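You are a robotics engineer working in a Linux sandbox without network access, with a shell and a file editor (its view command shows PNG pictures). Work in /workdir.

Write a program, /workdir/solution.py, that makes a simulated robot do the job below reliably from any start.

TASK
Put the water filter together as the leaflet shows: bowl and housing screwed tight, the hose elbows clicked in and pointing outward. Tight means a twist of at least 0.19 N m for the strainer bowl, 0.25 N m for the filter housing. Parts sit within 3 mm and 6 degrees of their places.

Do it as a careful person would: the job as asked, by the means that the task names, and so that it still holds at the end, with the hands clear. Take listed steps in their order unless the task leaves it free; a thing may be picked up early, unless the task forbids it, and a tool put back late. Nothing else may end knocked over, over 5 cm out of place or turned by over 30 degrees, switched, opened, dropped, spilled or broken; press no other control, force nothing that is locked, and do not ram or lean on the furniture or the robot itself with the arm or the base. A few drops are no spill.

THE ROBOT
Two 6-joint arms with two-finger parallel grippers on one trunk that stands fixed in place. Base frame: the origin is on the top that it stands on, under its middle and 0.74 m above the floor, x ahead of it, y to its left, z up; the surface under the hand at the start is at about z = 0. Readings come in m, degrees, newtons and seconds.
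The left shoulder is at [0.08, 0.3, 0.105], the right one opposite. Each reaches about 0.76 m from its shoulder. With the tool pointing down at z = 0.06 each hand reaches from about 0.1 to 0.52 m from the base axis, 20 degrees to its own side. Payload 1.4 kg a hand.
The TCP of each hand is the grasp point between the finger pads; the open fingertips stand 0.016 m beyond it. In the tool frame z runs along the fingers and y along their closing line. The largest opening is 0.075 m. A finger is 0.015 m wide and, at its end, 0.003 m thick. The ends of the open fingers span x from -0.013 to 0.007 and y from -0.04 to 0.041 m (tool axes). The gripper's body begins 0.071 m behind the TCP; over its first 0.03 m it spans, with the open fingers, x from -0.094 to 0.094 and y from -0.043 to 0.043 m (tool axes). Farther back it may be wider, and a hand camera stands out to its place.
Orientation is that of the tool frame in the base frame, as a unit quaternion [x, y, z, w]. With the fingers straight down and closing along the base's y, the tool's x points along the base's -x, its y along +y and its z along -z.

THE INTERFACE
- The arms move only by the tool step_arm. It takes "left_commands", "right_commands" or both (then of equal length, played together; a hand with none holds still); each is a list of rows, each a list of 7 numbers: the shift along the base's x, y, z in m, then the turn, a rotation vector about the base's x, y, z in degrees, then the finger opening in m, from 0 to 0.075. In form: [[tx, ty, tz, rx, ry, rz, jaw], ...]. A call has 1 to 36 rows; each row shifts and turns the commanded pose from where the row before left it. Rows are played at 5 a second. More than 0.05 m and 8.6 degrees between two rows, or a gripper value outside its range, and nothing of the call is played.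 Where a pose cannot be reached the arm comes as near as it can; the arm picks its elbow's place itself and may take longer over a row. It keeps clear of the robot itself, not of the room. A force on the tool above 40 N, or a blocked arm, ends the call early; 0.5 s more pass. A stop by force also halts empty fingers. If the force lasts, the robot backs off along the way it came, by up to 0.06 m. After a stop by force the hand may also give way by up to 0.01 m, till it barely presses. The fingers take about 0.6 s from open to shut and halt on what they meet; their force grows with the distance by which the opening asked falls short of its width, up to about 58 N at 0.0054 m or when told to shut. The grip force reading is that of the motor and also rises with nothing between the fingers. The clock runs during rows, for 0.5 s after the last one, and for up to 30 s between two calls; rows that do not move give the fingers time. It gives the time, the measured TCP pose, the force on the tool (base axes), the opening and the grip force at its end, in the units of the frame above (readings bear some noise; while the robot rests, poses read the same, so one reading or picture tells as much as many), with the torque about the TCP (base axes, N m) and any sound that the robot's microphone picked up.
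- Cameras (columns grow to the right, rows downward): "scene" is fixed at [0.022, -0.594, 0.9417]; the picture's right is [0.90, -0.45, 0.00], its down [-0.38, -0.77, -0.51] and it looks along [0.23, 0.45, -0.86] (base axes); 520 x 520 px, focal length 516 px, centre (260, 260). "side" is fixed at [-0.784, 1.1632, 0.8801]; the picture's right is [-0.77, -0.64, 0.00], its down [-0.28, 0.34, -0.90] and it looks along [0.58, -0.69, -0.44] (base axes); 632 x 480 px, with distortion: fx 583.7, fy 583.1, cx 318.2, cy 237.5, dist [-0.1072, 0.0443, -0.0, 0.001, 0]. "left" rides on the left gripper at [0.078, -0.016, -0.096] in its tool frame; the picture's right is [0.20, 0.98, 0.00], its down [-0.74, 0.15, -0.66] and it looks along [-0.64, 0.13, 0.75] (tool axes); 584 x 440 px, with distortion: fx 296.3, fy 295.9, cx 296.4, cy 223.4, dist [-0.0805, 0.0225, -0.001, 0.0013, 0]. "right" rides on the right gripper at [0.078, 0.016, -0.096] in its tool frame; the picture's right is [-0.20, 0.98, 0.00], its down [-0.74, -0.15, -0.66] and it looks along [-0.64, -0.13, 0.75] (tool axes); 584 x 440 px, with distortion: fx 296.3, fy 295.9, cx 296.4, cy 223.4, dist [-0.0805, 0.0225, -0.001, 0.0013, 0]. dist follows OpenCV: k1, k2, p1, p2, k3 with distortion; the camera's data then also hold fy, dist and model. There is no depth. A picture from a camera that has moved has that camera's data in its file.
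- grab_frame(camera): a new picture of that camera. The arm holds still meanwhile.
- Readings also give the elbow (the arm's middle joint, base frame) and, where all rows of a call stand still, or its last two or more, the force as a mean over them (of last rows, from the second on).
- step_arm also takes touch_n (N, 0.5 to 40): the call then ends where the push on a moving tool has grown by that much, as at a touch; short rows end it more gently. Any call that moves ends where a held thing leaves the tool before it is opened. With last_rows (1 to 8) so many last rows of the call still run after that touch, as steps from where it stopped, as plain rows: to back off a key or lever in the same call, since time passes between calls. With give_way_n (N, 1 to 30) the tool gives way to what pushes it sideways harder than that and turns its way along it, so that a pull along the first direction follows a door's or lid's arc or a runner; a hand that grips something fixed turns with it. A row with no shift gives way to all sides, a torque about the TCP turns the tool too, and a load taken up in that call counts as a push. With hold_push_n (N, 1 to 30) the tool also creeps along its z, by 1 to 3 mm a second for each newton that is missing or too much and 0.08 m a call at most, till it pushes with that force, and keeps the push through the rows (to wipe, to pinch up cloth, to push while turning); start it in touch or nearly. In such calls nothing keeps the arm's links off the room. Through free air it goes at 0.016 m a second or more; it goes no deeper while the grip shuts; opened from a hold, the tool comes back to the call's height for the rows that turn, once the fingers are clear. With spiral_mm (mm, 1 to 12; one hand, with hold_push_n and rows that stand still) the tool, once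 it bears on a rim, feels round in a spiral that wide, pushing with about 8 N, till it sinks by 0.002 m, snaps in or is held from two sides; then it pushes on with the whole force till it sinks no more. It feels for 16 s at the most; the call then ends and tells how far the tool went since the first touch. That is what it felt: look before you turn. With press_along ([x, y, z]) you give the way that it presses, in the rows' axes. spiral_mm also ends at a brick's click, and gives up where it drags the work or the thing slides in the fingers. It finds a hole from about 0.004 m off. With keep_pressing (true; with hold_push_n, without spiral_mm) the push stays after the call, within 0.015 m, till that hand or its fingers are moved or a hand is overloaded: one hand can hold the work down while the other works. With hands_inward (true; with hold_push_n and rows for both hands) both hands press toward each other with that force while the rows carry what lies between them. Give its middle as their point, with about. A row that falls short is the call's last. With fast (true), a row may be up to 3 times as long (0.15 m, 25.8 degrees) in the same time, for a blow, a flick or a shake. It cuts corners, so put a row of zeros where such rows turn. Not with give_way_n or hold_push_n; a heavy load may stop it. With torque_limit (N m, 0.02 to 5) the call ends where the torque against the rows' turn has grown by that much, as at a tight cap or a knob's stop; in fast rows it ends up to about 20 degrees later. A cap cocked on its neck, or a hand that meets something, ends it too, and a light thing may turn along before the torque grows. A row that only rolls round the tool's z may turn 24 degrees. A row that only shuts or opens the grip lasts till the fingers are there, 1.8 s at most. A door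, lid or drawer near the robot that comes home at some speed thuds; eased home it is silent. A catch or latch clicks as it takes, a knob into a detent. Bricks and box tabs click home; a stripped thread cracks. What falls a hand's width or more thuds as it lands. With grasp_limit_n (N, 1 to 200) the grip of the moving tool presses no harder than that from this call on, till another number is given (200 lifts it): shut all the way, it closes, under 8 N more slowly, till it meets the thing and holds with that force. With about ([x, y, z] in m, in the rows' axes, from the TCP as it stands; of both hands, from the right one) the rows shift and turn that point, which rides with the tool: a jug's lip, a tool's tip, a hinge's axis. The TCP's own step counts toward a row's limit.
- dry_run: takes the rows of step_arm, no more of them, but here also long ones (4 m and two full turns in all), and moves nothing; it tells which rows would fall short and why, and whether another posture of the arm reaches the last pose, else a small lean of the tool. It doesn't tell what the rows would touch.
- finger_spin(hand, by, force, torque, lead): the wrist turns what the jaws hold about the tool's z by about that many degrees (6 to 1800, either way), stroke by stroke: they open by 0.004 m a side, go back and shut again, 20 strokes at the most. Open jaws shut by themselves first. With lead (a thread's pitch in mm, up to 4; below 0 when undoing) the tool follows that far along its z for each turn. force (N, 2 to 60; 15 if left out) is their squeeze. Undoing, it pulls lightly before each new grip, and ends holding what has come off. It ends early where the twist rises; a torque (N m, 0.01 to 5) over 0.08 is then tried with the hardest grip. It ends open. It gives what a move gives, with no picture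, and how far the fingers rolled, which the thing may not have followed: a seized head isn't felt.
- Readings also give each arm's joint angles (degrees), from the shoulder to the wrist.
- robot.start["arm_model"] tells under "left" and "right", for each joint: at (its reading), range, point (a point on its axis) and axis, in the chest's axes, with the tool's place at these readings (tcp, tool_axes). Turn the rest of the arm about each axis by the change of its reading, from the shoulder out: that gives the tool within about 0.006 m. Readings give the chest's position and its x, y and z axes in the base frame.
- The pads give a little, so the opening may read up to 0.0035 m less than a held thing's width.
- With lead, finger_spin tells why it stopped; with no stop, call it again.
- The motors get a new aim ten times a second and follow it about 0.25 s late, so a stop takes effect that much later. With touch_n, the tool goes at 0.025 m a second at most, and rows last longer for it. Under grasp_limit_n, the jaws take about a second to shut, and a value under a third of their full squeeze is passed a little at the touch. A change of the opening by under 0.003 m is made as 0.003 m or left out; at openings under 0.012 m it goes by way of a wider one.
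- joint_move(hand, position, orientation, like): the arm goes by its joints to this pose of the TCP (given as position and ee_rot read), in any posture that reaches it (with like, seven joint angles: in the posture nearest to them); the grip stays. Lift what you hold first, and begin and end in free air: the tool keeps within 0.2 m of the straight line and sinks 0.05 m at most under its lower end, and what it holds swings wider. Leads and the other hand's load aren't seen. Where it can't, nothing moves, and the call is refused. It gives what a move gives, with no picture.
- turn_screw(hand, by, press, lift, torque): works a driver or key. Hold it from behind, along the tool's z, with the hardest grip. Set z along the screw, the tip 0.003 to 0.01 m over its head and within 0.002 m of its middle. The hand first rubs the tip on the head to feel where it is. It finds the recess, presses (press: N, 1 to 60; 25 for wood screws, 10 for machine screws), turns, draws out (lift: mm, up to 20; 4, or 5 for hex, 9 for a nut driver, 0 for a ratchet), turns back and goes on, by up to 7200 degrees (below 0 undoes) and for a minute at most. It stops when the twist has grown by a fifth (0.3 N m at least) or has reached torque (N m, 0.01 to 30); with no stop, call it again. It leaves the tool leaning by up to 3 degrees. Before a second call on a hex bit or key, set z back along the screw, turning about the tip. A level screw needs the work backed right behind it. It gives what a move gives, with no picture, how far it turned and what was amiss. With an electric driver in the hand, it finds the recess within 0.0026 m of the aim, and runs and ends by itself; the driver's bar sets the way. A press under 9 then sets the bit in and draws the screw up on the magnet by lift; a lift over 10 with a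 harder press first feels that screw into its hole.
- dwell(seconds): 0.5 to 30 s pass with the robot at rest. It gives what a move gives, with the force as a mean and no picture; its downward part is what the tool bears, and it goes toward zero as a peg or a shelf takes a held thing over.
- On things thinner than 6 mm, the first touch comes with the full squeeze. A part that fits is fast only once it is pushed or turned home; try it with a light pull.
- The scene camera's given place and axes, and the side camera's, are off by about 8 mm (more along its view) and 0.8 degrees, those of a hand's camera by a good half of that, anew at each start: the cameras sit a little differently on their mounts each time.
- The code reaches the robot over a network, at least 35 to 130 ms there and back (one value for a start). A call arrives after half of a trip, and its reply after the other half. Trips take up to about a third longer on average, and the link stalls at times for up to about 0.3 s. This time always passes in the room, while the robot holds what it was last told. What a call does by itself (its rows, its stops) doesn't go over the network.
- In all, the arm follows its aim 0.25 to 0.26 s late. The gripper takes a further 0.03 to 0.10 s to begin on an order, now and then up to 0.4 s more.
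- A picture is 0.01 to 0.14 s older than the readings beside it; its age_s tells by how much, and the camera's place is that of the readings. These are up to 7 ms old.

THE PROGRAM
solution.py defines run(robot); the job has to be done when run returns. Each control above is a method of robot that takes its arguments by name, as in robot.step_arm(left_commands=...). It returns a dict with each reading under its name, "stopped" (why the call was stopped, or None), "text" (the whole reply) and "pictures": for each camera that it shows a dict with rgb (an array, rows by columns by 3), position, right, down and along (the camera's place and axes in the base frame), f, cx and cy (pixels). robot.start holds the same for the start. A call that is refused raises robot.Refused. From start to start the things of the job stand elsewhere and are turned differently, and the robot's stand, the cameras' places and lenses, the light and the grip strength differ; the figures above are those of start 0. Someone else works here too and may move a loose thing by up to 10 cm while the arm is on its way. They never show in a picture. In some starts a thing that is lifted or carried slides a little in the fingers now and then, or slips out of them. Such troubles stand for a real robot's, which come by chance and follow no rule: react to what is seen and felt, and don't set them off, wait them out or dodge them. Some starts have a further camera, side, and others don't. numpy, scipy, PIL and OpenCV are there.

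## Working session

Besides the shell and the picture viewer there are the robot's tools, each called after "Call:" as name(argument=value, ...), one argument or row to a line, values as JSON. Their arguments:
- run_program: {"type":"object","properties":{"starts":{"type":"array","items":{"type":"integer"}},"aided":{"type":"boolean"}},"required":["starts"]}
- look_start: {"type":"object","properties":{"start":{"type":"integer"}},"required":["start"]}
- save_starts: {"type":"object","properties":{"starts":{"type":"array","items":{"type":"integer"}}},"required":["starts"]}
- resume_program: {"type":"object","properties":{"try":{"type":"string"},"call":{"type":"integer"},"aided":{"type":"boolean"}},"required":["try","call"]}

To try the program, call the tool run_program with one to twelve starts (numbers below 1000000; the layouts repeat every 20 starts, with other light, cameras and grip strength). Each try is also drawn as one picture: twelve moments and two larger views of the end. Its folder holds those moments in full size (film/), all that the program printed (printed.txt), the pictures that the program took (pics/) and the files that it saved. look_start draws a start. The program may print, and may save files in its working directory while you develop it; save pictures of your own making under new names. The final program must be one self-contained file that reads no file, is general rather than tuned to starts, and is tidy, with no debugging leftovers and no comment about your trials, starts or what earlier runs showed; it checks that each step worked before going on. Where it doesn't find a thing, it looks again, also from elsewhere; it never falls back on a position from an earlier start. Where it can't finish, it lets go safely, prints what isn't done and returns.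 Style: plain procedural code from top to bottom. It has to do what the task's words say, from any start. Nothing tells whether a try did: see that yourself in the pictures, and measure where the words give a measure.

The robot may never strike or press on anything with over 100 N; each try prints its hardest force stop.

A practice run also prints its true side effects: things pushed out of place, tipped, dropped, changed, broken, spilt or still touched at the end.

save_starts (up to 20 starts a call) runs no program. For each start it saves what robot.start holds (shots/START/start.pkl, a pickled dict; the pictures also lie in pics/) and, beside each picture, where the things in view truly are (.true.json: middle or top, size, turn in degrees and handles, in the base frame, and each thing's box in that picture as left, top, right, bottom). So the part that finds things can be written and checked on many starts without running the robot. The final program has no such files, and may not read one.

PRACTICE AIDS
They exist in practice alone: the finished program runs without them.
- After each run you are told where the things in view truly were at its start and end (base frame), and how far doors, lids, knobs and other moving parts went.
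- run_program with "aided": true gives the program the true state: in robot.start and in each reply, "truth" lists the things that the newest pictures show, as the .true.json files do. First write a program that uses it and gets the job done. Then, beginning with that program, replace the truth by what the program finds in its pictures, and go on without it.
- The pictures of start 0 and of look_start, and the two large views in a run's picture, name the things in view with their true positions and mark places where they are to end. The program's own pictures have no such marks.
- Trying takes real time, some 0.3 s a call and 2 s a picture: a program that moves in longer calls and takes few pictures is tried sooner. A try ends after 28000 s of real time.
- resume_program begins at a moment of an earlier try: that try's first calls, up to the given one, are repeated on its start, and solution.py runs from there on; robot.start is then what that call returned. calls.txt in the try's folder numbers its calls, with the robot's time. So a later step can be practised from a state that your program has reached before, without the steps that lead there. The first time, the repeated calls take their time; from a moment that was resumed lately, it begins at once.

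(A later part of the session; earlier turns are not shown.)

View /tmp/s.png

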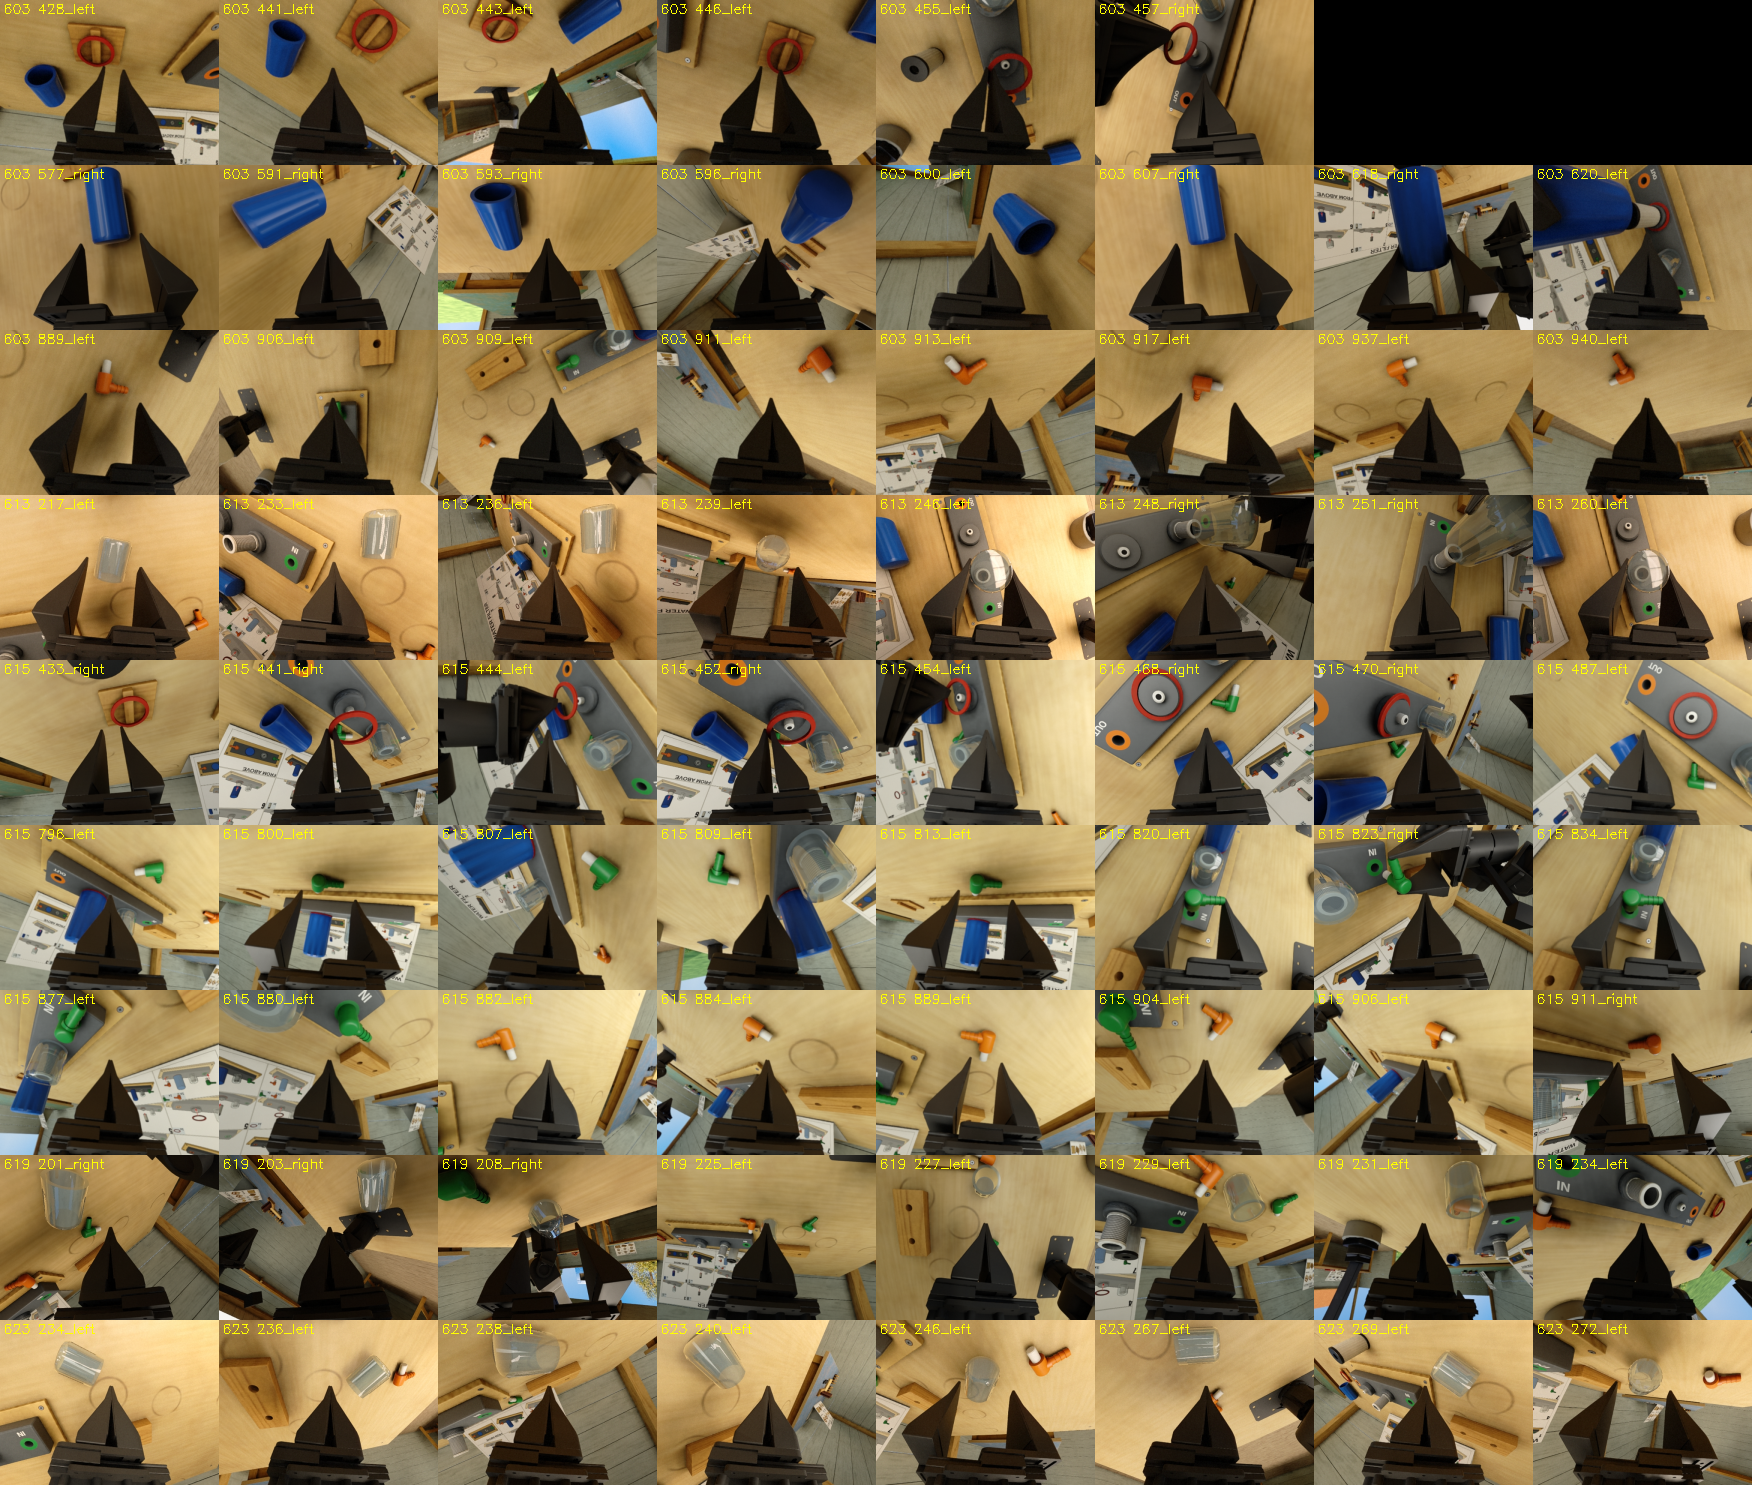

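```bash
cd /workdir; cmp solution.py runs/070_start623/solution.py && cmp solution.py runs/069_start600/solution.py && echo "same as tried"; cat runs/069_*/printed.txt runs/070_*/printed.txt | sort | uniq -c
```

```text
same as tried
     24 The filter is put together.
```

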